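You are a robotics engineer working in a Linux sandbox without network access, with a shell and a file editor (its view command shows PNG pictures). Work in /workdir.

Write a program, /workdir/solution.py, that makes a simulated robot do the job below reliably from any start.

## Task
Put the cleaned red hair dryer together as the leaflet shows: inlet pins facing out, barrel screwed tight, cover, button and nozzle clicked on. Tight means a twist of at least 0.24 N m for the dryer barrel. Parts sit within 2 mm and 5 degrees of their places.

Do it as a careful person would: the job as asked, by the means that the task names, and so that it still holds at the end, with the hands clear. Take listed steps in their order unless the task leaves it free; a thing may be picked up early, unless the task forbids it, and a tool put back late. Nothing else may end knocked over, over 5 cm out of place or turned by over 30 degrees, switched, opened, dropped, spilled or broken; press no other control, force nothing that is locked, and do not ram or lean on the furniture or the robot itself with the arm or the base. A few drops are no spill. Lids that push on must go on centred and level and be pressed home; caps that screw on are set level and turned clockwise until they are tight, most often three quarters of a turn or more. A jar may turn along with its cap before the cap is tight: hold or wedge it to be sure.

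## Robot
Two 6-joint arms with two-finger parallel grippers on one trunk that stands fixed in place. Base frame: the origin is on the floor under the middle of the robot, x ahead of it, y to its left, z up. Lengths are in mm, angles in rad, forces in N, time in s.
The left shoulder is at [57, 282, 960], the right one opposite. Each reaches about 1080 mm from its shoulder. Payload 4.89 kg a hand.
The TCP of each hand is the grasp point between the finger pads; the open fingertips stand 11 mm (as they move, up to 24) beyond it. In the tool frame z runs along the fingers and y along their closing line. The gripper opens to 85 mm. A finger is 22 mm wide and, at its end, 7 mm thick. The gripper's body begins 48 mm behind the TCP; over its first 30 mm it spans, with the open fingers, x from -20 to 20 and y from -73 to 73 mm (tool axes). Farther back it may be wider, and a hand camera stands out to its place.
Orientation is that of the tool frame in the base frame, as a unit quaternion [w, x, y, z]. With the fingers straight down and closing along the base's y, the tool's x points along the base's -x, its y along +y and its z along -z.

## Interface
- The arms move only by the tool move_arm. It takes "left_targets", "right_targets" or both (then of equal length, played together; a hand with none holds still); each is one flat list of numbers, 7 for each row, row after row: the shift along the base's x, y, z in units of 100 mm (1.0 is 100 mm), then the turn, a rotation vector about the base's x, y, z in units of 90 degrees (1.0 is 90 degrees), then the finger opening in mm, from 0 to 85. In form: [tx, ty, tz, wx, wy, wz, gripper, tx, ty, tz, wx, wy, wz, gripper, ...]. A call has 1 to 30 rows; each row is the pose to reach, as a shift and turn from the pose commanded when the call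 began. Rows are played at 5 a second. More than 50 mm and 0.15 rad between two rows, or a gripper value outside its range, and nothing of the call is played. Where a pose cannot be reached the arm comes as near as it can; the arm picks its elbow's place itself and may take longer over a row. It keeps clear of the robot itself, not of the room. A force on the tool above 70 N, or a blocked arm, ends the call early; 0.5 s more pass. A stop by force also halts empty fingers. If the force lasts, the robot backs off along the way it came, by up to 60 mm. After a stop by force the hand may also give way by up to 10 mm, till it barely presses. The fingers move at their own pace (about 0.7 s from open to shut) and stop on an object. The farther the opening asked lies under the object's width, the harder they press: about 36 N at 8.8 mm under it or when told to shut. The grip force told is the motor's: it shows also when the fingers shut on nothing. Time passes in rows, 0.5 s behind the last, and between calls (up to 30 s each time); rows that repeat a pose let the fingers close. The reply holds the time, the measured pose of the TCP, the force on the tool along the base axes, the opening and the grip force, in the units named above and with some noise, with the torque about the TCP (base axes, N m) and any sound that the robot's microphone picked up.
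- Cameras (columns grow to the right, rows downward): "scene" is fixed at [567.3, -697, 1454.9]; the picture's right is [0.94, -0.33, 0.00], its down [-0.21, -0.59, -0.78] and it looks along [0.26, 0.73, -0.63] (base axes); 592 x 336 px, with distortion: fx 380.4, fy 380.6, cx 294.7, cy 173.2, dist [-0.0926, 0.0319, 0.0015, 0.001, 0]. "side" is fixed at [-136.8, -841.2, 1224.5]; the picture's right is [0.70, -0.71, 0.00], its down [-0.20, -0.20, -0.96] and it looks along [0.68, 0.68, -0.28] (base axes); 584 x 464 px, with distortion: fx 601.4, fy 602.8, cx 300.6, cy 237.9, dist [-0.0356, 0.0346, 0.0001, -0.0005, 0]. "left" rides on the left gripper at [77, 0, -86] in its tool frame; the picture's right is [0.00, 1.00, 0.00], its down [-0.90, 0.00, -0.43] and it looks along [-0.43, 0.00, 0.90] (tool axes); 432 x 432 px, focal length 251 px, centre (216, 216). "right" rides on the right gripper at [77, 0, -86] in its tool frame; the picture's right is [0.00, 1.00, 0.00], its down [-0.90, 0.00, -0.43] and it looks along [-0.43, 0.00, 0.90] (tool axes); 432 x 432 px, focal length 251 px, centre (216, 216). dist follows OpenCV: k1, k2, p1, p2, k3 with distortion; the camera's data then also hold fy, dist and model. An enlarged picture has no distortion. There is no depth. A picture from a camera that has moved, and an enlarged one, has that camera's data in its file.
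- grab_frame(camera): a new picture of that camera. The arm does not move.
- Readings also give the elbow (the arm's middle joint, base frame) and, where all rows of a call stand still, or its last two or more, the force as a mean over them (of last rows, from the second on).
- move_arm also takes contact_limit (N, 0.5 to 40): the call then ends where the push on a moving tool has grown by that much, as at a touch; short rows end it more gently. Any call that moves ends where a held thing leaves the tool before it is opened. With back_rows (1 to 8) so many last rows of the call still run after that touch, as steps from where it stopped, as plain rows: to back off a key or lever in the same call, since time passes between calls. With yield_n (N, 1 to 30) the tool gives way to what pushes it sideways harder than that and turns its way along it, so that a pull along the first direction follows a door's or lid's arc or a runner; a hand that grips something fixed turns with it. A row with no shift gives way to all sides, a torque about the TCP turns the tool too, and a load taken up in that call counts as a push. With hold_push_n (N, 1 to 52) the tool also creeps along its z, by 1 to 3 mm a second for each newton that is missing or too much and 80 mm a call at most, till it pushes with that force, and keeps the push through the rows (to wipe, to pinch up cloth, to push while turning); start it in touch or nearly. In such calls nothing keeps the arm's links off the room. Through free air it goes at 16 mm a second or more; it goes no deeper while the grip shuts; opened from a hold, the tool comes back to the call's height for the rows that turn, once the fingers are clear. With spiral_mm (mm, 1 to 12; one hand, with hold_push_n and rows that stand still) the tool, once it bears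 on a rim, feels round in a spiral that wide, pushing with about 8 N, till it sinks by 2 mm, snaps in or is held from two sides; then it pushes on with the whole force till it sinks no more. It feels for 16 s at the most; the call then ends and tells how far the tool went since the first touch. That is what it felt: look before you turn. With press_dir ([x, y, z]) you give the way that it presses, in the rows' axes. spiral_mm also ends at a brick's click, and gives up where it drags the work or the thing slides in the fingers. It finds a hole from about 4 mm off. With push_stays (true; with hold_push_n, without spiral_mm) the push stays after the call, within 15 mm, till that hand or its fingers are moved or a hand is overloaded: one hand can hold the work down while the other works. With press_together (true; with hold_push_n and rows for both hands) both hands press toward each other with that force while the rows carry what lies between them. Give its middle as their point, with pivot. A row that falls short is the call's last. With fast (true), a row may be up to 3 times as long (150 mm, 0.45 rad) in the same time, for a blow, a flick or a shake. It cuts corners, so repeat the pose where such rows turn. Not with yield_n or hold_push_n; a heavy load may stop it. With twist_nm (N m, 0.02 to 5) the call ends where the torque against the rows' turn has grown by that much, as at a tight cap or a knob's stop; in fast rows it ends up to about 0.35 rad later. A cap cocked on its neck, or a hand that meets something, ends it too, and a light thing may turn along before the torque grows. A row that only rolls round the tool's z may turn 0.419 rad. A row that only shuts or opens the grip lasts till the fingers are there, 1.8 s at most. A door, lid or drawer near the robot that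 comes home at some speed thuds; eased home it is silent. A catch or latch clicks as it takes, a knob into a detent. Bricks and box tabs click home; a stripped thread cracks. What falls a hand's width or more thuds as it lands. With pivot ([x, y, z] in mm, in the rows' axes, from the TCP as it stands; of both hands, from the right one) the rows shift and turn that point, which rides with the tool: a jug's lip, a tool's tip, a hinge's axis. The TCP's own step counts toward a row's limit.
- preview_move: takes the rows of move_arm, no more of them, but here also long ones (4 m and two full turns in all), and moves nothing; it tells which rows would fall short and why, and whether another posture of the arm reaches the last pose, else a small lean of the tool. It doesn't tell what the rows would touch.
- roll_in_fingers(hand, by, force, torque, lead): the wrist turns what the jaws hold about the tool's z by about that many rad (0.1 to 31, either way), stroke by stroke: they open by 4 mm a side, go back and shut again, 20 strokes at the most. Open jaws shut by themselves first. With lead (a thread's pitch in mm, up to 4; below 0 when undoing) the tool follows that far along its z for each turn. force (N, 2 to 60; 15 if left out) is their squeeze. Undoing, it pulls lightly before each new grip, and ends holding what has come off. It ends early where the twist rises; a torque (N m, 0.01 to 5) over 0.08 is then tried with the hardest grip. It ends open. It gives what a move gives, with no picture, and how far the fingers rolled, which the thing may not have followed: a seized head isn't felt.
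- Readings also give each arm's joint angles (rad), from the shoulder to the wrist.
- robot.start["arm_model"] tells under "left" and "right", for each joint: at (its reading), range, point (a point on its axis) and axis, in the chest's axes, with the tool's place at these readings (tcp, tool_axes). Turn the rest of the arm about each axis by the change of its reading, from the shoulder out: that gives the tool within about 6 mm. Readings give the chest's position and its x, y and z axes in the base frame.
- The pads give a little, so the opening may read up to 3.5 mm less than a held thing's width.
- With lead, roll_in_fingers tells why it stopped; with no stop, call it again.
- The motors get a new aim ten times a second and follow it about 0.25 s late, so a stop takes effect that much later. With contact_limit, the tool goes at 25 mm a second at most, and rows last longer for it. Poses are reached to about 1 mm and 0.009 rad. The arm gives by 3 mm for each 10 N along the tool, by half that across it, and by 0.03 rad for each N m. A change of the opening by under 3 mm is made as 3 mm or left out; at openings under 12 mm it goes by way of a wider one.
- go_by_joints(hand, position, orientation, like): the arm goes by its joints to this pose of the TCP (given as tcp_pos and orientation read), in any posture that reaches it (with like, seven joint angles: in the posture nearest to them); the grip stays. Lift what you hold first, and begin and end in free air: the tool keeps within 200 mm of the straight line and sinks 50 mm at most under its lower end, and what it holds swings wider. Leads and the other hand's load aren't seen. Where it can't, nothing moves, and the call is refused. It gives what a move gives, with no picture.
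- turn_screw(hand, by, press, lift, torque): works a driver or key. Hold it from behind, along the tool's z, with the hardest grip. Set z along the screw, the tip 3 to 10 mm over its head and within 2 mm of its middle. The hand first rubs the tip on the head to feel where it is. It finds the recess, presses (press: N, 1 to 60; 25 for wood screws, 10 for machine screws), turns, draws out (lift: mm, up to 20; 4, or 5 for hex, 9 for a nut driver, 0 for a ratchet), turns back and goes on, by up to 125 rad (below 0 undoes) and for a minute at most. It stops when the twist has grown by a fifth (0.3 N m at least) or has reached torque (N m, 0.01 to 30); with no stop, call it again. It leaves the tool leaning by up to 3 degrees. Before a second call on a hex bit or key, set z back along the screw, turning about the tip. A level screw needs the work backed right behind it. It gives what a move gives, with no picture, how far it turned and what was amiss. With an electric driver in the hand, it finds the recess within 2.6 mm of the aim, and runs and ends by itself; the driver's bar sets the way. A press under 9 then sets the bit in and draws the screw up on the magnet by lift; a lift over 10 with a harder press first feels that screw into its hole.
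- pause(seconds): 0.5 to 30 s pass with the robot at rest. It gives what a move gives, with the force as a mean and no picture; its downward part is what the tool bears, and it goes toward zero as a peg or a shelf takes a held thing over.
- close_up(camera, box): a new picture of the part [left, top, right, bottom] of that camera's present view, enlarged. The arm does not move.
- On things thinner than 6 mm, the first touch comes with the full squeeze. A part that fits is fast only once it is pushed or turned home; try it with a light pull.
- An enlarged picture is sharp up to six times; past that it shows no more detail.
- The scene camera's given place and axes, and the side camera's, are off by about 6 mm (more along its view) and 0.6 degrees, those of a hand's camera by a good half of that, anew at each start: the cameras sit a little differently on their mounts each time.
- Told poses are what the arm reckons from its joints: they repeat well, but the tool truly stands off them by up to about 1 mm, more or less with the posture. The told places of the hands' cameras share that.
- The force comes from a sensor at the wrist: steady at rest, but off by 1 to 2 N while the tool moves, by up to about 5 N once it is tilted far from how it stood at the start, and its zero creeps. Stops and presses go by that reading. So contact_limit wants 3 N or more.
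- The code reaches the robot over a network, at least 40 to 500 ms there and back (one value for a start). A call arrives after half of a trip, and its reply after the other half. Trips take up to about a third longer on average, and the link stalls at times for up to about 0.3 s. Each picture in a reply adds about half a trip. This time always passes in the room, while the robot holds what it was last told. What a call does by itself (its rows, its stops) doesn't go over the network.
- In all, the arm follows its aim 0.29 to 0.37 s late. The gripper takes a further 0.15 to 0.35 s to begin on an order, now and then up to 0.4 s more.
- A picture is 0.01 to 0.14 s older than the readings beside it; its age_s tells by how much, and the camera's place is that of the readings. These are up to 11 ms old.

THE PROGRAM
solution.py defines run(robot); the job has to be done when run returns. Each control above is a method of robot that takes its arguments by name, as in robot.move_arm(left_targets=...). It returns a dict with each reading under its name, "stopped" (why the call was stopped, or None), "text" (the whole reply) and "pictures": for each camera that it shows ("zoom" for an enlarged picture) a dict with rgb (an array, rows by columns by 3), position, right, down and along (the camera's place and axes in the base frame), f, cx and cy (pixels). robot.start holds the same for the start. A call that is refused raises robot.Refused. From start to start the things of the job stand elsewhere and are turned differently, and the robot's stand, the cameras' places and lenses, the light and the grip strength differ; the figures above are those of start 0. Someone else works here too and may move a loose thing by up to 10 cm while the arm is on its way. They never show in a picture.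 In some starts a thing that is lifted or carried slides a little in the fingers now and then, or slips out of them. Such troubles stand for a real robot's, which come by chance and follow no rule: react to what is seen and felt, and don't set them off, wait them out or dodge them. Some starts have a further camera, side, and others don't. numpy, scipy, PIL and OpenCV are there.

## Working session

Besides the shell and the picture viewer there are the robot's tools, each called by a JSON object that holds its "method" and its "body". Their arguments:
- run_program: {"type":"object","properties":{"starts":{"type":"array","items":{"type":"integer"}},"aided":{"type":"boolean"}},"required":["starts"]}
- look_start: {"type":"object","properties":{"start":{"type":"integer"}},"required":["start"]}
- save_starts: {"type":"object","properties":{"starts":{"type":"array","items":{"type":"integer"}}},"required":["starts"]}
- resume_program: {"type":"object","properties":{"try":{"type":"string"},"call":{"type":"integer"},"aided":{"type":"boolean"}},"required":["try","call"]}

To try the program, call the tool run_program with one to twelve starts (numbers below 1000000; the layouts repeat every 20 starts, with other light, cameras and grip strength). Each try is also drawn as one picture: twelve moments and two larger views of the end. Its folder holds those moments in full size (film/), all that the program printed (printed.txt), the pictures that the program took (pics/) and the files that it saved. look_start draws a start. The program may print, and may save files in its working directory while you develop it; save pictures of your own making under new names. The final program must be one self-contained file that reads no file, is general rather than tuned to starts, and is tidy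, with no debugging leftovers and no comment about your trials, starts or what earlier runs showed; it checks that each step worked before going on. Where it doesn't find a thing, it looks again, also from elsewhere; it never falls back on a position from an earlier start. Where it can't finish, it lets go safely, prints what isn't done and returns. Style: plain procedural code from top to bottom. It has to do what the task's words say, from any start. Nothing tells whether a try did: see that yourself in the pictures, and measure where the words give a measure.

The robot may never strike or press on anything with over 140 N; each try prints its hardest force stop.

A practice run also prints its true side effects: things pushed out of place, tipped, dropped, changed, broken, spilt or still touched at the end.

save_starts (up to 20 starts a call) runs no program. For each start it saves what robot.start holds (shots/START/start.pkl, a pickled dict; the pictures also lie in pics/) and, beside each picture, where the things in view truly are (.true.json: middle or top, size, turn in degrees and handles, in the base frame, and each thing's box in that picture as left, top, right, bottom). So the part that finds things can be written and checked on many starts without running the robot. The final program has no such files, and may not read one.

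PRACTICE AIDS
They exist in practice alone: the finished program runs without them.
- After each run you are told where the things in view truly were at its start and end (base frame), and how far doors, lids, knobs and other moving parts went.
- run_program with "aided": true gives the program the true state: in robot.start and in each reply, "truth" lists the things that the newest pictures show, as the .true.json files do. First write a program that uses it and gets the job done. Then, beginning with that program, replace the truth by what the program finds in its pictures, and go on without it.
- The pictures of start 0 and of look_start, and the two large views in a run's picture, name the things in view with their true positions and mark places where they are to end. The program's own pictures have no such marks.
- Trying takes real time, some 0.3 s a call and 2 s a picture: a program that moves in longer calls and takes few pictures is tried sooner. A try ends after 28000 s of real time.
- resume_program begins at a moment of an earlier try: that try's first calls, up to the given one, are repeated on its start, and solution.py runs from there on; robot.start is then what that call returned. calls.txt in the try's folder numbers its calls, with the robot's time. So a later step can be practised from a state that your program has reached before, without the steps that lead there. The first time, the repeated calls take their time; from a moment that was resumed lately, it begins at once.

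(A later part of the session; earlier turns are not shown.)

{"method": "run_program", "body": {"starts": [313,316,317,318,324,325,326,327]}}

```text
start 313: the program ran to its end; ended at 1168 s after 524 calls; force stops 0; side effects: none; picture: runs/035_start313/film.png
truly, at the start (base frame, mm): lint filter middle [723.0, 181.0, 757.0], turned 24.0 degrees; hair guard middle [779.0, 276.0, 757.0], turned 161.0 degrees; fan wheel middle [940.0, 355.0, 762.0], turned 159.0 degrees; dryer motor middle [905.0, 220.0, 770.0], turned 4.0 degrees; heater coil middle [869.0, 139.0, 785.0], turned -56.0 degrees; heat sleeve middle [913.0, 72.0, 787.0], turned -90.0 degrees; front grille middle [905.0, -112.0, 762.0], turned -90.0 degrees; heat switch middle [813.0, -189.0, 770.0], turned -97.0 degrees; fan switch middle [988.0, -249.0, 758.0], turned 152.0 degrees; cord inlet middle [906.0, -322.0, 765.0], turned 180.0 degrees; dryer barrel middle [913.0, -20.0, 803.0], turned -90.0 degrees; dryer nozzle middle [988.0, -332.0, 773.0], turned -129.0 degrees; handle cover middle [778.0, -373.0, 755.0], turned 137.0 degrees; cool button middle [766.0, -243.0, 758.0], turned 5.0 degrees; dryer housing middle [790.0, 11.0, 781.0], turned -90.0 degrees; yellow t-shirt middle [853.0, -535.0, 775.0], its own corners (two of the hem, then the upper outer ends) [[773.0, -529.0, 742.0], [852.0, -509.0, 741.0], [871.0, -633.0, 741.0], [793.0, -461.0, 743.0]], the middle of its top edge [946.0, -587.0, 742.0], 18% lying open
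truly, at the end (base frame, mm): lint filter middle [790.0, 75.0, 763.0], turned 17.0 degrees; hair guard middle [789.0, 75.0, 776.0], turned 160.0 degrees; fan wheel middle [789.0, 75.0, 792.0], turned 154.0 degrees; dryer motor middle [790.0, 75.0, 822.0], turned 0.0 degrees; heater coil middle [790.0, 75.0, 845.0], turned -63.0 degrees; heat sleeve middle [790.0, 76.0, 847.0], turned -69.0 degrees; front grille middle [789.0, 76.0, 906.0], turned -89.0 degrees; heat switch middle [790.0, -5.0, 782.0], turned -90.0 degrees; fan switch middle [791.0, -37.0, 782.0], turned -90.0 degrees; cord inlet middle [791.0, -72.0, 777.0], turned -90.0 degrees; dryer barrel middle [790.0, 75.0, 851.0], turned 115.0 degrees; dryer nozzle middle [790.0, 75.0, 923.0], turned 91.0 degrees; handle cover middle [790.0, -27.0, 792.0], turned -90.0 degrees; cool button middle [790.0, 18.0, 800.0], turned 13.0 degrees
the cool button is no longer under the fingers
The hair dryer is put together.

start 316: the program ran to its end; ended at 1225 s after 563 calls; force stops 0; side effects: none; picture: runs/035_start316/film.png
truly, at the start (base frame, mm): lint filter middle [741.0, 289.0, 759.0], turned -105.0 degrees; hair guard middle [807.0, 492.0, 753.0], turned -3.0 degrees; fan wheel middle [878.0, 415.0, 762.0], turned -84.0 degrees; dryer motor middle [905.0, 330.0, 770.0], turned -90.0 degrees; heater coil middle [949.0, 174.0, 785.0], turned 9.0 degrees; heat sleeve middle [878.0, 164.0, 787.0], turned -113.0 degrees; front grille middle [905.0, -12.0, 762.0], turned -90.0 degrees; heat switch middle [983.0, -147.0, 758.0], turned -78.0 degrees; fan switch middle [826.0, -83.0, 770.0], turned 73.0 degrees; cord inlet middle [819.0, -175.0, 765.0], turned 148.0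 degrees; dryer barrel middle [913.0, 80.0, 803.0], turned -90.0 degrees; dryer nozzle middle [833.0, -264.0, 773.0], turned 23.0 degrees; handle cover middle [690.0, -87.0, 749.0], turned -70.0 degrees; cool button middle [882.0, -157.0, 758.0], turned -12.0 degrees; yellow t-shirt middle [853.0, -435.0, 775.0], its own corners (two of the hem, then the upper outer ends) [[773.0, -429.0, 742.0], [852.0, -410.0, 741.0], [870.0, -534.0, 741.0], [793.0, -362.0, 743.0]], the middle of its top edge [946.0, -487.0, 742.0], 18% lying open; dryer housing middle [790.0, 111.0, 781.0], turned -90.0 degrees
truly, at the end (base frame, mm): lint filter middle [791.0, 175.0, 763.0], turned -111.0 degrees; hair guard middle [791.0, 175.0, 776.0], turned -87.0 degrees; fan wheel middle [790.0, 176.0, 792.0], turned -103.0 degrees; dryer motor middle [791.0, 176.0, 822.0], turned -90.0 degrees; heater coil middle [790.0, 176.0, 845.0], turned 0.0 degrees; heat sleeve middle [790.0, 176.0, 847.0], turned -107.0 degrees; front grille middle [790.0, 175.0, 906.0], turned -78.0 degrees; heat switch middle [791.0, 95.0, 782.0], turned -90.0 degrees; fan switch middle [791.0, 64.0, 782.0], turned 90.0 degrees; cord inlet middle [791.0, 29.0, 777.0], turned -90.0 degrees; dryer barrel middle [790.0, 175.0, 851.0], turned 111.0 degrees; dryer nozzle middle [791.0, 175.0, 923.0], turned -88.0 degrees; handle cover middle [790.0, 73.0, 792.0], turned -90.0 degrees; cool button middle [790.0, 118.0, 800.0], turned -19.0 degrees
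the dryer nozzle is no longer under the fingers
The hair dryer is put together.

start 317: the program ran to its end; ended at 1879 s after 792 calls; force stops 0; side effects: none; picture: runs/035_start317/film.png
truly, at the start (base frame, mm): lint filter middle [797.0, 282.0, 759.0], turned 178.0 degrees; hair guard middle [817.0, 385.0, 757.0], turned 59.0 degrees; fan wheel middle [979.0, 369.0, 757.0], turned -26.0 degrees; dryer motor middle [891.0, 278.0, 770.0], turned -79.0 degrees; heater coil middle [913.0, 195.0, 785.0], turned -90.0 degrees; heat sleeve middle [902.0, 114.0, 787.0], turned -155.0 degrees; front grille middle [917.0, -62.0, 762.0], turned -87.0 degrees; heat switch middle [875.0, -139.0, 770.0], turned 31.0 degrees; fan switch middle [689.0, -131.0, 758.0], turned 59.0 degrees; cord inlet middle [945.0, -209.0, 765.0], turned -57.0 degrees; dryer barrel middle [913.0, 30.0, 803.0], turned -90.0 degrees; dryer nozzle middle [953.0, -305.0, 773.0], turned 49.0 degrees; handle cover middle [819.0, -118.0, 761.0], turned 82.0 degrees; cool button middle [744.0, -288.0, 746.0], turned -86.0 degrees; dryer housing middle [790.0, 61.0, 781.0], turned -90.0 degrees; dryer board middle [845.0, 75.0, 759.0], turned -90.0 degrees
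truly, at the end (base frame, mm): lint filter middle [791.0, 125.0, 763.0], turned 180.0 degrees; hair guard middle [790.0, 125.0, 776.0], turned 49.0 degrees; fan wheel middle [791.0, 125.0, 792.0], turned -20.0 degrees; dryer motor middle [791.0, 125.0, 822.0], turned -64.0 degrees; heater coil middle [791.0, 126.0, 845.0], turned -91.0 degrees; heat sleeve middle [889.0, 229.0, 787.0], turned -73.0 degrees; front grille middle [790.0, 125.0, 906.0], turned -52.0 degrees; heat switch middle [790.0, 45.0, 782.0], turned 90.0 degrees; fan switch middle [790.0, 13.0, 782.0], turned 90.0 degrees; cord inlet middle [790.0, -22.0, 777.0], turned -90.0 degrees; dryer barrel middle [790.0, 125.0, 851.0], turned 153.0 degrees; dryer nozzle middle [790.0, 125.0, 923.0], turned -90.0 degrees; handle cover middle [790.0, 23.0, 792.0], turned -90.0 degrees; cool button middle [790.0, 68.0, 800.0], turned 58.0 degrees
the hair guard is not where it was
the hair guard is not where it was
the dryer barrel does not go into its seat
the dryer barrel does not go into its seat
something is in the way of the dryer barrel
The hair dryer is put together.

start 318: the program ran to its end; ended at 1295 s after 520 calls; force stops 0; side effects: none; picture: runs/035_start318/film.png
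truly, at the start (base frame, mm): lint filter middle [698.0, 188.0, 747.0], turned 102.0 degrees; hair guard middle [805.0, 480.0, 756.0], turned -7.0 degrees; fan wheel middle [961.0, 475.0, 761.0], turned 67.0 degrees; dryer motor middle [944.0, 309.0, 770.0], turned 171.0 degrees; heater coil middle [874.0, 232.0, 785.0], turned -81.0 degrees; heat sleeve middle [913.0, 172.0, 787.0], turned -90.0 degrees; front grille middle [817.0, -38.0, 762.0], turned -78.0 degrees; heat switch middle [978.0, -105.0, 758.0], turned -92.0 degrees; fan switch middle [695.0, -67.0, 758.0], turned -119.0 degrees; cord inlet middle [829.0, -148.0, 765.0], turned 143.0 degrees; dryer barrel middle [890.0, 69.0, 784.0], turned 98.0 degrees; dryer nozzle middle [913.0, -103.0, 785.0], turned -90.0 degrees; handle cover middle [892.0, -256.0, 755.0], turned 151.0 degrees; cool button middle [641.0, -206.0, 746.0], turned 37.0 degrees; dryer housing middle [790.0, 111.0, 781.0], turned -90.0 degrees; dryer board middle [845.0, 125.0, 759.0], turned -90.0 degrees
truly, at the end (base frame, mm): lint filter middle [791.0, 175.0, 763.0], turned 108.0 degrees; hair guard middle [791.0, 175.0, 776.0], turned -107.0 degrees; fan wheel middle [791.0, 176.0, 792.0], turned 22.0 degrees; dryer motor middle [791.0, 175.0, 822.0], turned 171.0 degrees; heater coil middle [791.0, 176.0, 845.0], turned -76.0 degrees; heat sleeve middle [791.0, 175.0, 847.0], turned -92.0 degrees; front grille middle [790.0, 175.0, 906.0], turned -57.0 degrees; heat switch middle [790.0, 96.0, 782.0], turned -90.0 degrees; fan switch middle [791.0, 64.0, 782.0], turned -90.0 degrees; cord inlet middle [791.0, 29.0, 777.0], turned -90.0 degrees; dryer barrel middle [791.0, 175.0, 851.0], turned -42.0 degrees; dryer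 nozzle middle [791.0, 175.0, 923.0], turned -91.0 degrees; handle cover middle [790.0, 73.0, 792.0], turned -90.0 degrees; cool button middle [791.0, 118.0, 800.0], turned 31.0 degrees
The hair dryer is put together.

start 324: the program ran to its end; ended at 1482 s after 640 calls; force stops 0; side effects: none; picture: runs/035_start324/film.png
truly, at the start (base frame, mm): lint filter middle [692.0, 190.0, 747.0], turned -1.0 degrees; hair guard middle [785.0, 382.0, 757.0], turned 28.0 degrees; fan wheel middle [966.0, 381.0, 761.0], turned 69.0 degrees; dryer motor middle [820.0, 214.0, 770.0], turned -2.0 degrees; heater coil middle [924.0, 234.0, 785.0], turned -74.0 degrees; heat sleeve middle [939.0, 153.0, 787.0], turned -163.0 degrees; front grille middle [937.0, -64.0, 762.0], turned -52.0 degrees; heat switch middle [784.0, -101.0, 770.0], turned -179.0 degrees; fan switch middle [854.0, -322.0, 758.0], turned -3.0 degrees; cord inlet middle [933.0, -248.0, 765.0], turned -14.0 degrees; dryer barrel middle [913.0, 30.0, 803.0], turned -90.0 degrees; dryer nozzle middle [819.0, -164.0, 785.0], turned -170.0 degrees; handle cover middle [662.0, -92.0, 749.0], turned 81.0 degrees; cool button middle [774.0, -314.0, 747.0], turned -146.0 degrees; dryer housing middle [790.0, 61.0, 781.0], turned -90.0 degrees; yellow t-shirt middle [853.0, -485.0, 775.0], its own corners (two of the hem, then the upper outer ends) [[773.0, -479.0, 742.0], [852.0, -460.0, 741.0], [870.0, -584.0, 741.0], [793.0, -412.0, 743.0]], the middle of its top edge [946.0, -537.0, 742.0], 18% lying open
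truly, at the end (base frame, mm): lint filter middle [792.0, 126.0, 763.0], turned 1.0 degrees; hair guard middle [792.0, 125.0, 776.0], turned 15.0 degrees; fan wheel middle [792.0, 126.0, 792.0], turned 53.0 degrees; dryer motor middle [792.0, 126.0, 822.0], turned -25.0 degrees; heater coil middle [792.0, 126.0, 845.0], turned -48.0 degrees; heat sleeve middle [792.0, 126.0, 847.0], turned -163.0 degrees; front grille middle [792.0, 125.0, 906.0], turned -33.0 degrees; heat switch middle [791.0, 46.0, 782.0], turned -90.0 degrees; fan switch middle [791.0, 14.0, 782.0], turned 89.0 degrees; cord inlet middle [791.0, -21.0, 777.0], turned -91.0 degrees; dryer barrel middle [791.0, 125.0, 851.0], turned 116.0 degrees; dryer nozzle middle [791.0, 125.0, 923.0], turned 89.0 degrees; handle cover middle [791.0, 23.0, 792.0], turned -90.0 degrees; cool button middle [791.0, 68.0, 800.0], turned 57.0 degrees
the fingers did not close on the cool button
The hair dryer is put together.

start 325: the program ran to its end; ended at 1291 s after 571 calls; force stops 0; side effects: none; picture: runs/035_start325/film.png
truly, at the start (base frame, mm): lint filter middle [801.0, 284.0, 759.0], turned 156.0 degrees; hair guard middle [811.0, 437.0, 754.0], turned -99.0 degrees; fan wheel middle [932.0, 440.0, 758.0], turned 101.0 degrees; dryer motor middle [905.0, 280.0, 770.0], turned -90.0 degrees; heater coil middle [856.0, 209.0, 785.0], turned 88.0 degrees; heat sleeve middle [913.0, 122.0, 787.0], turned -90.0 degrees; front grille middle [905.0, -62.0, 762.0], turned -90.0 degrees; heat switch middle [944.0, -125.0, 770.0], turned 117.0 degrees; fan switch middle [910.0, -328.0, 758.0], turned -112.0 degrees; cord inlet middle [893.0, -295.0, 753.0], turned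 161.0 degrees; dryer barrel middle [898.0, 37.0, 784.0], turned -2.0 degrees; dryer nozzle middle [999.0, -200.0, 773.0], turned -103.0 degrees; handle cover middle [666.0, -178.0, 749.0], turned -47.0 degrees; cool button middle [818.0, -308.0, 746.0], turned -49.0 degrees; dryer housing middle [790.0, 61.0, 781.0], turned -90.0 degrees; yellow t-shirt middle [853.0, -485.0, 775.0], its own corners (two of the hem, then the upper outer ends) [[773.0, -479.0, 742.0], [852.0, -460.0, 741.0], [870.0, -584.0, 741.0], [793.0, -412.0, 743.0]], the middle of its top edge [946.0, -537.0, 742.0], 18% lying open
truly, at the end (base frame, mm): lint filter middle [790.0, 124.0, 763.0], turned 159.0 degrees; hair guard middle [789.0, 124.0, 776.0], turned -176.0 degrees; fan wheel middle [790.0, 124.0, 792.0], turned 19.0 degrees; dryer motor middle [790.0, 124.0, 822.0], turned -89.0 degrees; heater coil middle [790.0, 124.0, 845.0], turned 91.0 degrees; heat sleeve middle [790.0, 124.0, 847.0], turned -81.0 degrees; front grille middle [790.0, 124.0, 906.0], turned -78.0 degrees; heat switch middle [790.0, 44.0, 782.0], turned 90.0 degrees; fan switch middle [791.0, 12.0, 782.0], turned -90.0 degrees; cord inlet middle [791.0, -23.0, 777.0], turned -90.0 degrees; dryer barrel middle [790.0, 124.0, 851.0], turned -15.0 degrees; dryer nozzle middle [790.0, 124.0, 923.0], turned -90.0 degrees; handle cover middle [790.0, 22.0, 792.0], turned -90.0 degrees; cool button middle [790.0, 67.0, 800.0], turned 12.0 degrees
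The hair dryer is put together.

start 326: the program ran to its end; ended at 1187 s after 534 calls; force stops 0; side effects: none; picture: runs/035_start326/film.png
truly, at the start (base frame, mm): lint filter middle [743.0, 197.0, 759.0], turned 0.0 degrees; hair guard middle [773.0, 320.0, 757.0], turned -150.0 degrees; fan wheel middle [965.0, 388.0, 758.0], turned -142.0 degrees; dryer motor middle [905.0, 230.0, 770.0], turned -90.0 degrees; heater coil middle [955.0, 133.0, 785.0], turned -170.0 degrees; heat sleeve middle [913.0, 72.0, 787.0], turned -90.0 degrees; front grille middle [905.0, -112.0, 762.0], turned -90.0 degrees; heat switch middle [735.0, -171.0, 770.0], turned -117.0 degrees; fan switch middle [987.0, -308.0, 752.0], turned 128.0 degrees; cord inlet middle [688.0, -307.0, 753.0], turned -9.0 degrees; dryer barrel middle [913.0, -20.0, 803.0], turned -90.0 degrees; dryer nozzle middle [809.0, -371.0, 773.0], turned -120.0 degrees; handle cover middle [825.0, -220.0, 761.0], turned -90.0 degrees; cool button middle [915.0, -240.0, 758.0], turned -72.0 degrees
truly, at the end (base frame, mm): lint filter middle [790.0, 75.0, 763.0], turned -1.0 degrees; hair guard middle [789.0, 75.0, 776.0], turned -158.0 degrees; fan wheel middle [789.0, 75.0, 792.0], turned 146.0 degrees; dryer motor middle [789.0, 75.0, 822.0], turned -98.0 degrees; heater coil middle [790.0, 75.0, 845.0], turned -121.0 degrees; heat sleeve middle [790.0, 75.0, 847.0], turned -63.0 degrees; front grille middle [790.0, 74.0, 906.0], turned -89.0 degrees; heat switch middle [790.0, -5.0, 782.0], turned -90.0 degrees; fan switch middle [790.0, -37.0, 782.0], turned 90.0 degrees; cord inlet middle [790.0, -72.0, 777.0], turned -90.0 degrees; dryer barrel middle [790.0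, 75.0, 851.0], turned 132.0 degrees; dryer nozzle middle [790.0, 75.0, 923.0], turned 90.0 degrees; handle cover middle [790.0, -27.0, 792.0], turned -90.0 degrees; cool button middle [790.0, 18.0, 800.0], turned -58.0 degrees
The hair dryer is put together.

start 327: the program ran to its end; ended at 1139 s after 550 calls; force stops 0; side effects: none; picture: runs/035_start327/film.png
truly, at the start (base frame, mm): lint filter middle [696.0, 181.0, 747.0], turned -76.0 degrees; hair guard middle [801.0, 315.0, 757.0], turned 28.0 degrees; fan wheel middle [897.0, 424.0, 750.0], turned 100.0 degrees; dryer motor middle [929.0, 251.0, 770.0], turned 17.0 degrees; heater coil middle [945.0, 140.0, 785.0], turned -173.0 degrees; heat sleeve middle [913.0, 72.0, 787.0], turned -90.0 degrees; front grille middle [899.0, -103.0, 762.0], turned -36.0 degrees; heat switch middle [705.0, -199.0, 758.0], turned 64.0 degrees; fan switch middle [908.0, -348.0, 758.0], turned -52.0 degrees; cord inlet middle [667.0, -260.0, 753.0], turned 174.0 degrees; dryer barrel middle [907.0, -5.0, 784.0], turned 177.0 degrees; dryer nozzle middle [980.0, -318.0, 779.0], turned 81.0 degrees; handle cover middle [825.0, -220.0, 761.0], turned -90.0 degrees; cool button middle [797.0, -370.0, 747.0], turned -15.0 degrees; yellow t-shirt middle [853.0, -535.0, 775.0], its own corners (two of the hem, then the upper outer ends) [[773.0, -529.0, 742.0], [852.0, -510.0, 741.0], [870.0, -634.0, 741.0], [793.0, -462.0, 743.0]], the middle of its top edge [946.0, -587.0, 742.0], 18% lying open; dryer housing middle [790.0, 11.0, 781.0], turned -90.0 degrees
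truly, at the end (base frame, mm): lint filter middle [790.0, 75.0, 763.0], turned -72.0 degrees; hair guard middle [790.0, 75.0, 776.0], turned 17.0 degrees; fan wheel middle [790.0, 75.0, 792.0], turned 56.0 degrees; dryer motor middle [789.0, 75.0, 822.0], turned 19.0 degrees; heater coil middle [789.0, 75.0, 845.0], turned -179.0 degrees; heat sleeve middle [789.0, 75.0, 847.0], turned -73.0 degrees; front grille middle [789.0, 75.0, 906.0], turned -45.0 degrees; heat switch middle [791.0, -5.0, 782.0], turned 90.0 degrees; fan switch middle [791.0, -36.0, 782.0], turned 90.0 degrees; cord inlet middle [791.0, -71.0, 777.0], turned -90.0 degrees; dryer barrel middle [790.0, 75.0, 851.0], turned -18.0 degrees; dryer nozzle middle [790.0, 75.0, 923.0], turned 90.0 degrees; handle cover middle [790.0, -27.0, 792.0], turned -90.0 degrees; cool button middle [790.0, 18.0, 800.0], turned -41.0 degrees
the heater coil is not where it was
The hair dryer is put together.
```

```bash
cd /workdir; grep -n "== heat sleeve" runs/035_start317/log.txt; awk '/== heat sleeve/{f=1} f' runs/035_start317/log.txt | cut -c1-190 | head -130
```

```text
176:467  1079 == heat sleeve
467  1079 == heat sleeve
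472  1088  pose heat sleeve [902.1 113.3 752.1] z[ 0. -0.  1.] y-2.2 0.8
472  1088  take heat sleeve left w 43.6 open 57.6 tool [902.1 113.3 818.4] z[-0.  0. -1.] y147.8 rest None cost 0.7
475  1096   take sees [901.9 113.5 752. ] z[ 0. -0.  1.] y-1.5 0.66
477  1101   feel 4.0 short -0.4  F [1.9 0.5 1. ]
481  1109  held [-0.1 -0.1 66. ] z[-0.  0. -1.] y150.3 moved [-0.1 -0.1 -0.1] 0.1 sure 0.59 w 42.9
482  1109  measure_base sees [788.7 125.1 811.7] z[ 0. -0.  1.] y0.1 0.71
484  1119  feel 4.0 short 3.3 [-0.74 -0.76 60.35] F [1.3 0.3 1.1]
489  1129   feel 4.0 short 5.1  F [1.  1.  1.6]
490  1130  touch 0 excess 0.08
490  1130 == dryer barrel
495  1140  pose dryer barrel [912.8  29.4 751.9] z[-0.  0.  1.] y0.3 0.59
495  1140  take dryer barrel left w 54 open 68 tool [908.8  30.8 835.6] z[ 0.32 -0.12 -0.94] y160.3 rest 0 cost 1.1
497  1148   take sees [912.7  29.5 751.9] z[ 0. -0.  1.] y0.1 0.66
499  1153   feel 4.0 short 0.4  F [0.1 0.3 0.9]
501  1157  stand down
502  1157   held [24.7 -0.2 80.6] z[-0.35  0.   -0.94] y159.3 moved [ 0.2 -0.2 -0.1] 0.3 sure 0.6 w 54.3
505  1165   held [24.7 -0.  80.5] z[-0.35  0.   -0.94] y159.1 moved [ 0.   0.2 -0.1] 0.1 sure 0.61 w 54.3
506  1170   feel 4.0 short 3.7 [-104.23   97.23   -0.02] F [1.2 0.2 2.1]
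508  1174 == dryer barrel
513  1184  pose dryer barrel [887.6 228.9 751.6] z[-0.  0.  1.] y2.1 0.56
513  1184  take dryer barrel left w 54 open 68 tool [887.6 228.9 836.1] z[ 0. -0. -1.] y172.1 rest None cost 0.1
515  1190   take sees [886.9 228.9 751.5] z[ 0. -0.  1.] y2.3 0.66
517  1194   feel 4.0 short 0.4  F [ 0.5 -0.1  1.6]
521  1203  held [ 0.6  0.  83.5] z[ 0. -0. -1.] y170.4 moved [ 0.4  0.  -1.5] 0.4 sure 0.53 w 54.3
522  1203  measure_base sees [788.9 124.8 751.8] z[ 0. -0.  1.] y-89.7 0.59
524  1212  feel 4.0 short 39.8 [-0.33  0.49 91.17] F [1.6 0.  0.4]
525  1212  held [ 1.6  0.  83.5] z[-0.01 -0.   -1.  ] y170.6 moved [0.9 0.  0. ] 0.8 sure 0.54 w 54.3
526  1217  feel 12 short 17.8 [-0.04 -0.22 69.16] F [0.7 0.2 1.3]
527  1235    spiral 
530  1240  held [-4.9  0.7 82.8] z[ 0.09 -0.01 -1.  ] y173.7 moved [-6.5  0.7 -0.7] 5.7 sure 0.52 w 54.1
531  1240  measure_base sees [789.4 124.7 751.9] z[ 0. -0.  1.] y-90.1 0.47
533  1246  feel 4.0 short 81.8 [  0.3    0.08 133.25] F [ 1.1 -0.3  0.6]
534  1246  held [-4.9  0.8 82.7] z[ 0.09 -0.01 -1.  ] y174.8 moved [ 0.   0.1 -0.1] 0.0 sure 0.54 w 54.1
535  1250  feel 12 short 80.3 [  0.44   1.32 131.7 ] F [ 0.7  0.1 -0.1]
536  1257    ! move_arm stopped in row 3 (left hand): it sank and bears again, or is held from two sides; the commanded pose is now th heard None
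536  1257    spiral stopped in row 3 (left hand): it sank and bears again, or is held from two sides; the commanded pose is now the measured one
539  1262  held [-2.2  0.6 82.8] z[ 0.05 -0.01 -1.  ] y175.1 moved [ 2.7 -0.2  0. ] 2.3 sure 0.52 w 54.1
540  1262  measure_base sees [789.3 124.7 752.1] z[-0.  0.  1.] y-90.1 0.53
542  1271  feel 4.0 short 30.3 [-0.16  0.26 81.66] F [0.5 0.  0. ]
543  1271  held [-3.5  0.6 82.6] z[ 0.07 -0.01 -1.  ] y174.7 moved [-1.3  0.  -0.1] 1.2 sure 0.53 w 54.1
544  1275  feel 12 short 27.6 [ 0.38  2.95 79.02] F [ 0.5 -0.4  1.2]
545  1288    ! move_arm stopped in row 3 (left hand): it sank and bears again, or is held from two sides; the commanded pose is now th heard None
545  1288    spiral stopped in row 3 (left hand): it sank and bears again, or is held from two sides; the commanded pose is now the measured one
the dryer barrel does not go into its seat
546  1291 empty left True 54.1
547  1293  stand down
548  1293   held [-7.5  0.6 81.8] z[ 0.13 -0.01 -0.99] y174.1 moved [-3.9  0.1 -0.8] 3.3 sure 0.5 w 54.1
551  1303   held [-7.6  0.5 81.8] z[ 0.13 -0.01 -0.99] y173.8 moved [-0.2 -0.2 -0. ] 0.1 sure 0.54 w 54.1
552  1308   feel 4.0 short 8.1 [-103.61   97.28    3.96] F [ 0.7 -1.   0.9]
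554  1312 survey 2
586  1342 == dryer barrel
591  1360  pose dryer barrel [887.9 229.9 751.7] z[-0.  0.  1.] y45.3 0.59
591  1360  take dryer barrel left w 54 open 68 tool [887.9 229.9 836.2] z[ 0. -0. -1.] y175.3 rest None cost 0.1
593  1368   take sees [887.3 229.8 751.5] z[ 0. -0.  1.] y45.6 0.65
595  1372   feel 4.0 short 0.5  F [1.8 0.5 0.8]
599  1380  held [ 0.4 -0.3 83.5] z[ 0.    0.01 -1.  ] y129.9 moved [ 0.3 -0.3 -1.5] 0.2 sure 0.54 w 54.3
600  1380  measure_base sees [788.9 124.8 752.1] z[0. 0. 1.] y-90.1 0.58
602  1391  feel 4.0 short 27.0 [-0.05  0.37 78.36] F [ 2.2 -0.4  0.9]
603  1391  held [ 2.1 -0.4 83.5] z[-0.02  0.01 -1.  ] y130.0 moved [ 1.7 -0.1  0. ] 1.5 sure 0.53 w 54.3
604  1395  feel 12 short 25.0 [ 1.01 -0.13 76.35] F [1.8 0.3 0.8]
605  1399    ! move_arm stopped in row 3 (left hand): it sank and bears again, or is held from two sides; the commanded pose is now th heard None
605  1399    spiral stopped in row 3 (left hand): it sank and bears again, or is held from two sides; the commanded pose is now the measured one
608  1404  held [-4.8 -0.2 82.9] z[ 0.08  0.   -1.  ] y130.5 moved [-6.9  0.2 -0.6] 5.9 sure 0.52 w 54.3
609  1404  measure_base sees [790.4 124.6 752.1] z[0. 0. 1.] y-90.1 0.58
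611  1410  feel 4.0 short 86.4 [  0.08  -0.41 137.84] F [ 0.8 -0.3  1. ]
612  1410  held [-5.9 -0.2 82.7] z[ 0.1   0.   -0.99] y130.0 moved [-1.2  0.1 -0.2] 1.1 sure 0.54 w 54.3
613  1413  feel 12 short 86.0 [  0.6    1.52 137.37] F [ 1.7 -0.4 -1. ]
614  1420    ! move_arm stopped in row 3 (left hand): it sank and bears again, or is held from two sides; the commanded pose is now th heard None
614  1420    spiral stopped in row 3 (left hand): it sank and bears again, or is held from two sides; the commanded pose is now the measured one
617  1425  held [ 0.9 -0.1 82.9] z[-0.  0. -1.] y133.0 moved [6.8 0.1 0.2] 5.9 sure 0.54 w 54.3
618  1425  measure_base sees [789.4 124.9 752.1] z[-0. -0.  1.] y-90.3 0.54
620  1431  feel 4.0 short 81.2 [ -0.13   0.59 132.57] F [1.  0.2 0.1]
621  1431  held [ 3.8 -0.1 82.9] z[-0.05  0.   -1.  ] y135.2 moved [ 2.9 -0.   0. ] 2.5 sure 0.56 w 54.3
622  1439  feel 12 short 14.3 [ 0.3  -1.19 65.65] F [1.2 0.1 0.9]
623  1457    spiral 
the dryer barrel does not go into its seat
624  1460 empty left True 54.3
625  1462  stand down
626  1462   held [ 6.6 -0.2 82.6] z[-0.09  0.   -1.  ] y134.9 moved [ 2.8 -0.  -0.3] 2.5 sure 0.54 w 54.3
629  1472   held [ 6.6 -0.1 82.6] z[-0.09  0.   -1.  ] y134.6 moved [0.  0.1 0. ] 0.0 sure 0.56 w 54.3
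630  1476   feel 4.0 short 10.5 [-104.43   97.54    6.28] F [1.  0.3 2.1]
something is in the way of the dryer barrel
630  1476  stand down
631  1476   held [ 6.7 -0.2 82.6] z[-0.09  0.   -1.  ] y134.1 moved [ 0.  -0.1 -0. ] 0.0 sure 0.54 w 54.3
633  1480   held [ 6.7 -0.1 82.6] z[-0.09  0.   -1.  ] y134.0 moved [0. 0. 0.] 0.0 sure 0.55 w 54.3
634  1484   feel 4.0 short 7.9 [-104.59   95.43    5.42] F [2.  0.6 0.6]
636  1488 survey 3
668  1518 == dryer barrel
673  1536  pose dryer barrel [887.6 228.9 751.8] z[-0.  0.  1.] y37.6 0.58
673  1536  take dryer barrel left w 54 open 68 tool [887.6 228.9 836.3] z[ 0. -0. -1.] y177.6 rest None cost 0.1
675  1543   take sees [887.  228.9 751.8] z[ 0.01 -0.    1.  ] y38.0 0.65
677  1548   feel 4.0 short 0.6  F [0.4 0.  0.3]
681  1556  held [-0.2  0.2 84. ] z[ 0.01 -0.   -1.  ] y139.8 moved [-0.2  0.2 -1.2] 0.4 sure 0.54 w 54.3
682  1556  measure_base sees [789.4 124.8 752.2] z[ 0. -0.  1.] y-90.2 0.6
684  1568  feel 4.0 short 1.8 [ 0.16  0.03 53.2 ] F [ 2.1 -0.5  1.7]
689  1606    roll 7.994 4
690  1632    ! roll_in_fingers the twist at the wrist rose to the torque asked for heard None
690  1632    roll 1.065 3
695  1641   feel 4.0 short 4.6  F [ 2.1 -0.7  1.5]
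696  1642  touch 0 excess -0.36
696  1642 == front grille
701  1656  pose front grille [917.2 -61.  751.1] z[ 0. -0.  1.] y2.5 0.64
701  1656  take front grille right w 14 open 28 tool [913.6 -61.8 786.4] z[ 0.17  0.04 -0.98] y-167.5 rest 0 cost 0.9
703  1664   take sees [917.2 -61.1 751.2] z[ 0. -0.  1.] y2.7 0.75
705  1668   feel 4.0 short 0.4  F [-0.5 -0.2  0.2]
707  1672  stand down
708  1672   held [ 2.3 -0.  35.6] z[-0.17  0.   -0.99] y-169.8 moved [-0.3 -0.  -0. ] 0.1 sure 0.5 w 13.5
711  1683   held [ 2.3  0.  35.7] z[-0.17 -0.01 -0.99] y-170.0 moved [-0.   0.1  0. ] 0.4 sure 0.48 w 13.5
712  1687   feel 4.0 short 3.3 [  92.   -109.87  -12.89] F [0.6 0.3 0.5]
714  1692 == front grille
719  1706  pose front grille [679.   31.7 739.9] z[ 0. -0.  1.] y12.1 0.67
719  1706  take front grille left w 14 open 28 tool [679.   31.7 774. ] z[-0.  0. -1.] y162.1 rest None cost 0.1
722  1714   take sees [678.7  31.4 739.6] z[ 0. -0.  1.] y11.5 0.67
724  1718   feel 4.0 short 0.1  F [ 1.2 -0.5  1.3]
728  1727  held [-0.3  0.  34.4] z[ 0.01 -0.   -1.  ] y149.9 moved [-0.6  0.   0.2] 0.3 sure 0.64 w 13.5
729  1727  measure_base sees [789.5 124.4 800.1] z[-0. -0.  1.] y29.5 0.61
731  1733  feel 4.0 short 2.3 [  0.38   0.82 143.3 ] F [ 2.2 -0.4  0.6]
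736  1742   feel 4.0 short 4.1  F [ 1.3 -0.7  1.9]
737  1743  touch 0 excess -0.86
737  1743 == dryer nozzle
742  1757  pose dryer nozzle [ 953.5 -304.   739.2] z[-0.  0.  1.] y49.0 0.59
742  1757  take dryer nozzle right w 56.4 open 70.4 tool [ 952.1 -305.5  771. ] z[ 0.11  0.13 -0.98] y-131.0 rest 0 cost 0.3
745  1770   take sees [ 953.4 -304.1  739.2] z[0. 0. 1.] y49.4 0.74
747  1775   feel 4.0 short -0.1  F [-0.5 -0.6  0.7]
749  1779  stand down
750  1779   held [ 4.3  0.  30.8] z[-0.17 -0.   -0.99] y-180.0 moved [ 0.5  0.  -0.9] 0.2 sure 0.56 w 55.9
753  1789   held [ 4.3  0.1 30.5] z[-0.17 -0.   -0.99] y-179.6 moved [-0.   0.  -0.3] 0.2 sure 0.57 w 55.9
754  1793   feel 4.0 short 4.4 [  91.52 -109.85  -11.75] F [ 0.3 -0.2  1.2]
756  1797 == dryer nozzle
```

```bash
cd /workdir && cat src/20_parts.py; ls runs/035_start317/ | grep -E "^o(4[89]|5[0-6]|6[0-3])" | tr '\n' ' '
```

```text
# ---------------------------------------------------------------- the dryer's parts, each upright on its own origin

BOARD_HALF, BOARD_MIDDLE, BOARD_THICKNESS = np.array([350.0, 115.0]), np.array([50.0, 55.0]), 12.0
LEAFLET_LEAN = 30.0


def housing_shape():
    walls = [block("red", (33, 164), ys, (10, 30)) for ys in ((-18, -15.5), (15.5, 18))]
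    ribs = [block("black", xs, (-14.5, 14.5), (12, 29.4)) for xs in ((65.3, 66.3), (93.6, 98), (125.6, 132.2))]
    posts = [block("red", (160.6, 163.6), ys, (12, 30)) for ys in ((-14.5, -9.2), (9.2, 14.5))]
    return shape(tube("red", 31.6, 37, 0, 48), tube("black", 31.6, 33.6, 48, 58),
                 lathe("red", [(3, 2), (3, 44), (1.1, 47), (0, 47)], n=16), lathe("grey", [(32, 3), (0, 3)]),
                 block("red", (36, 164), (-15.5, 15.5), (9.5, 12)), *walls, *ribs, *posts)


def board_shape():
    """The board's outline and the blocks of the nest on it, in the frame of the housing that they hold."""
    outline = np.array([(*(BOARD_MIDDLE + BOARD_HALF * corner), 0) for corner in ((-1, -1), (1, -1), (1, 1), (-1, 1))])
    round_body = [moved(turn(Z, a), block("tan", (38, 52), (-12, 12), (0, 26))) for a in (60, 180, 300)]
    by_handle = [block("tan", (121, 145), ys, (0, 26)) for ys in ((-25, -19), (19, 25))]
    foot = mark(outline - BOARD_THICKNESS * Z, np.array([-Y, X, Y, -X]))
    return shape(mark(outline), foot, *round_body, *by_handle)


def leaflet_shape():
    """The lowest row of the leaflet's pictures, as it leans back toward its x."""
    frames = [mark(np.array([(0, y, 8), (0, y + 80.6, 8), (0, y + 80.6, 95), (0, y, 95)]), -X)
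              for y in np.arange(-201.5, 200, 161.2)]
    return shape(*[moved(turn(Y, LEAFLET_LEAN), solid) for solid in [block("paper", (0, 1), (-210, 210), (0, 95)), *frames]],
                 spacing=5)


def switch_shape(colour):
    return shape(block(colour, (-12, 12), (-14, 14), (0, 26), 1.2),
                 lathe(colour, [(5.5, 26), (5.5, 35), (4.2, 37), (0, 37)], n=24))


def pins_shape():
    return shape(*[moved(shift(13, y, 13) @ turn(Y, 90), mark(circle(1.85, 0, n=8))) for y in (-4.4, 4.4)])


def button_shape():
    return shape(lathe("white", [(0, 8), (3.6, 8), (3.6, 0), (7, 0), (7, 10.8), (5.8, 12), (0, 12)], n=24),
                 mark(circle(6.9, 11, n=24)))


def cover_shape():
    def section(x, outer, inner):
        half = [(outer[0], 0), outer, (-outer[0], outer[1]), (-outer[0], 0)]
        return [(x, y, z) for y, z in half + [(-inner[0], 0), (-inner[0], inner[1]), inner, (inner[0], 0)]]

    walls, end = ((18, 11), (15.5, 9)), ((16.7, 10), (16.7, 10))
    channel = loft("red", [section(-62, *end), section(-62, *walls), section(62, *walls), section(62, *end)])
    holes = [mark(circle(6.4, z, x, 0, 24), normal) for x in (-22, 10) for z, normal in ((11, Z), (9, -Z))]
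    return shape(channel, block("red", (-61.9, -59), (-15.5, 15.5), (0, 9)), *holes,
                 tube("white", 0, 2.75, 11, 18.5, -45.7, 0, 16))


def guard_shape():
    rings = [tube("grey", r - 1, r + 1, 1.5, 1.6) for r in (11.9, 16.4, 20.9, 25.4, 29.3)]
    return shape(tube("grey", 3.5, 7.5, 0, 10.8, n=24), *rings)


def fan_shape():
    blade = block("white", (7, 28), (-8, 8), (-0.4, 0.4))
    blades = [moved(turn(Z, k * 360 / 7) @ shift(z=5.2) @ turn(X, 37.5), blade) for k in range(7)]
    return shape(tube("white", 3.5, 7.5, 0, 20.5, n=24), *blades)


def motor_shape():
    return shape(lathe("black", [(0, 0), (31, 0), (31, 5.5), (33.4, 5.5), (33.4, 7.6), (0, 7.6)]),
                 lathe("grey", [(14.1, 7.6), (14.1, 34), (12, 36.8), (0, 36.8)]),
                 mark(circle(10.4, 36.8)), *[mark(circle(r, 7.6)) for r in (26.4, 22.1, 18.1)])


def coil_shape():
    fins = [moved(turn(Z, a), block("tan", (-18.7, 18.7), (-0.7, 0.7), (33.5, 66))) for a in (0, 60, 120)]
    return shape(tube("grey", 0, 19, 0, 33.5), tube("tan", 17, 18.6, 37, 59.5), *fins)


def barrel_shape():
    outside = [(34, 0), (37, 0), (37, 15), (27, 40), (26.9, 90), (24.7, 90), (24.7, 102), (23.1, 102)]
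    bands = [mark(circle(37.1, z), unit(circle(1, 0))) for z in (3.2, 11)]
    return shape(lathe("red", outside + [(23.1, 40), (34, 12), (34, 0), (37, 0)]), *bands)


def grille_shape():
    profile = [(0, 0), (22.5, 0), (22.5, 6), (24.7, 6), (24.7, 7.6), (7, 7.6), (7, 17), (5.6, 19), (2.8, 19.9), (0, 20)]
    return shape(lathe("grey", profile), *[mark(circle(r, 7.6)) for r in (19.6, 16.2, 13.9, 11.7)])


def nozzle_shape():
    unit_ring = circle(1, 0)
    oval = np.sign(unit_ring) * np.abs(unit_ring) ** 0.4
    outer, inner = oval * (33, 6.6, 0) + 66 * Z, oval * (31.4, 5, 0) + 66 * Z
    mouth = [circle(25.2, 0), circle(28.2, 0)]
    return shape(loft("black", mouth + [circle(28.2, 27.5), outer, inner, circle(25.2, 27.5)] + mouth))


def pinch(anchor, width, depths, fitting=(), axis=Y):
    """A place to hold a part: the fingers close along the axis, with their tips some depth beyond the anchor.

    The fitting depths are those at which, held from above, it can be put into its seat.
    """
    return dict(anchor=np.array(anchor, float), width=width, depths=depths, fitting=fitting, axis=axis)


def part(model, seat, top, pinches, base="housing", folds=0, repeat=0, lying=(), alike=(), sign=None, stops=(),
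         joint="loose", snug=0.0, drop=0.0):
    """Describes a part.

    seat: its place in the housing's frame, which has x along the handle; base is the part that centres it there.
    top: the point that is touched or pressed once it is in, and the opening of the fingers for that.
    folds: in how many ways it fits its seat in a full turn about its axis; 0 if in any.
    repeat: the turn about its axis after which it looks the same; 0 if it always does.
    lying: the turns that take it from upright to its other ways of resting.
    alike: the turns after which it looks nearly the same.
    sign: a small feature on one face, the turns that nothing else tells apart, and the contrast that proves it.
    stops: the tilts at which it may be let go when it can't be stood upright at once.
    joint: how it is made fast: loose, push, click or screw.
    snug: how far over its seat it begins to resist.
    drop: how far over its seat it is let go.
    """
    return dict(model=model, seat=shift(*seat), top=top, pinches=pinches, base=base, folds=folds, repeat=repeat,
                rests=[np.eye(4), *lying], alike=[np.eye(4), *alike], sign=sign, stops=stops, joint=joint, snug=snug,
                drop=drop)


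def turns_about(height, *turns):
    return [about(height * Z, turn(axis, degrees)) for axis, degrees in turns]


def switch(colour, x):
    return part(switch_shape(colour), (x, 0, 12), ((0, 0, 26), 15),
                [pinch((0, 0, 13), 28, (4, 0, -4), [-6]), pinch((0, 0, 13), 24, (4, 0, -4), axis=X)],
                folds=2, repeat=180, lying=[turn(Y, 90), turn(X, 90)], stops=[90],
                alike=[about(13 * Z, align(Z, up) @ turn(Z, yaw)) for up in (X, -X, Y, -Y, Z, -Z) for yaw in (0, 90)])


def disc_part(model, seat, hub, rim, overturned, **more):
    """A flat round part with a hub; hub and rim are (height, width), overturned is its tilt with the hub down."""
    pinches = [pinch((0, 0, hub[0]), hub[1], (4.5, 3, 1.5), (4.5, 3)), pinch((0, 0, rim[0]), rim[1], (5, 3, 1.5))]
    return part(model, (0, 0, seat), ((0, 0, model["corners"][:, 2].max()), 10.5 * (seat < 50)), pinches,
                lying=[turn(Y, overturned), turn(Y, 180)], stops=(40, 55, 66), **more)


PARTS = {
    "cord inlet": part(shape(block("black", (-13, 13), (-14, 14), (0, 26), 1.2)), (146.4, 0, 12), ((0, 0, 26), 0),
                       [pinch((0, 0, 13), 28, (4, 0, -4), [-6]), pinch((0, 0, 13), 26, (4, 0, -4), [-6], X),
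                        pinch((0, 0, 13), 26, (4, 0, -4), axis=Z)],
                       folds=1, repeat=180, lying=[turn(X, 90)], alike=turns_about(13, (Z, 90), (X, 90)),
                       sign=(pins_shape(), turns_about(13, (Y, 0), (Z, 180), (Y, 90), (Y, -90)), 0.13), stops=[90]),
    "fan switch": switch("blue", 111.8),
    "heat switch": switch("yellow", 80),
    "handle cover": part(cover_shape(), (102, 0, 30), ((32, 0, 11.7), 0),
                         [pinch((x, 0, 7), 36, (4.5, 3, 1.5, 0, -2), (4.5, 3, 1.5) * (abs(x) < 30))
                          for x in (0, -20, 20, -48, 48)],
                         folds=1, repeat=360, lying=[turn(X, 90), turn(X, -90), turn(Y, -176)],
                         alike=turns_about(5.5, (Z, 180), (X, 180), (Y, 180)),
                         stops=(30, 45, 60), joint="click", snug=2.4),
    "cool button": part(button_shape(), (56.5, 0, 41.9), ((0, 0, 12), 0),
                        [pinch((0, 0, 7.5), 14, (4.5, 2), (4.5, 2.5)), pinch((0, 0, 4.5), 14, [2]),
                         pinch((6, 0, 7.5), 14, [2.5]), pinch((-6, 0, 7.5), 14, [2.5]),
                         pinch((0, 0, 6), 12, [3], axis=Z)], "handle cover",
                        alike=turns_about(6, *[(axis, 90) for axis in circle(1, 0, n=12)]),
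                        sign=(shape(mark(circle(3.6, 0, n=24), -Z)), turns_about(6, (Y, 0), (Y, 180)), 0.07),
                        lying=[turn(Y, 90)], stops=(20, 120), joint="click", snug=1.5),
    "lint filter": disc_part(shape(tube("green", 7.5, 30.3, 0, 4.4), tube("white", 3.5, 7.5, 0, 14.4, n=24)), 4.4,
                             (11, 15), (2.2, 60.6), 156, joint="push", snug=34, drop=7),
    "hair guard": disc_part(guard_shape(), 19, (8, 15), (1, 60.6), 158,
                            alike=[shift(*step) for step in np.vstack([circle(2.2, 0, n=8), 2 * Z, -2 * Z])]
                            + turns_about(1.55, (X, 180))),
    "fan wheel": disc_part(fan_shape(), 30, (17, 15), (5, 56), 153, repeat=360 / 7),
    "dryer motor": part(motor_shape(), (0, 0, 52.5), ((0, 0, 36.2), 0),
                        [pinch((0, 0, 27), 28.2, (12, 8, 4), (12, 8)), pinch((0, 0, 5), 66.8, (8, 4))],
                        lying=[turn(Y, 125), turn(Y, 180)], stops=(25, 40, 125)),
    "heater coil": part(coil_shape(), (0, 0, 60), ((0, 0, 66), 0), [pinch((0, 0, 28), 38, (8, 4), [4])], "dryer motor",
                        repeat=60, lying=[turn(Y, 90)], stops=[90]),
    "heat sleeve": part(shape(tube("tan", 20.2, 21.8, 0, 70)), (0, 0, 60), ((0, 0, 70), 36),
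                        [pinch((0, 0, 50), 43.6, (10, 6), [6])], "heater coil", lying=[turn(Y, 90)]),
    "dryer barrel": part(barrel_shape(), (0, 0, 48), ((0, 0, 102), 42),
                         [pinch((0, 0, 72), 54, (14, 8), [8]), pinch((0, 0, 58), 54, [14])],
                         lying=[turn(Y, 98), turn(Y, 90), turn(Y, 180)], stops=[98], joint="screw", snug=6.4, drop=6.4),
    "front grille": disc_part(grille_shape(), 144, (14, 14), (5, 49.4), 148, base="dryer barrel"),
    "dryer nozzle": part(nozzle_shape(), (0, 0, 138), ((0, 0, 66), 8),
                         [pinch((0, 0, 20), 56.4, (8, 4), (8, 4), turn(Z, a)[:3, 1]) for a in (0, 20, -20, 40, -40)]
                         + [pinch((0, 0, 14), 56.4, (8, 4), axis=X), pinch((0, 0, 58), 66, (14, 8), axis=X)],
                         "dryer barrel", folds=2, repeat=180, lying=[turn(X, 90), turn(X, 120), turn(Y, 95)],
                         stops=(20, 90), joint="click", snug=10),
}
MODELS = {name: p["model"] for name, p in PARTS.items()}
MODELS.update(housing=housing_shape(), board=board_shape(), leaflet=leaflet_shape(),
              sheet=shape(moved(turn(Y, LEAFLET_LEAN), block("paper", (0, 3), (-212, 212), (-6, 297))), spacing=20))
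o481_held_heat_sleeve.jpg o482_pre.jpg o493_look_dryer_barrel.jpg o495_look_dryer_barrel.jpg o497_pre.jpg o502_held_dryer_barrel.jpg o505_held_dryer_barrel.jpg o511_look_dryer_barrel.jpg o513_look_dryer_barrel.jpg o515_pre.jpg o521_held_dryer_barrel.jpg o522_pre.jpg o525_held_dryer_barrel.jpg o530_held_dryer_barrel.jpg o531_pre.jpg o534_held_dryer_barrel.jpg o539_held_dryer_barrel.jpg o540_pre.jpg o543_held_dryer_barrel.jpg o548_held_dryer_barrel.jpg o551_held_dryer_barrel.jpg o600_pre.jpg o603_held_dryer_barrel.jpg o608_held_dryer_barrel.jpg o609_pre.jpg o612_held_dryer_barrel.jpg o617_held_dryer_barrel.jpg o618_pre.jpg o621_held_dryer_barrel.jpg o626_held_dryer_barrel.jpg o629_held_dryer_barrel.jpg o631_held_dryer_barrel.jpg o633_held_dryer_barrel.jpg 
```

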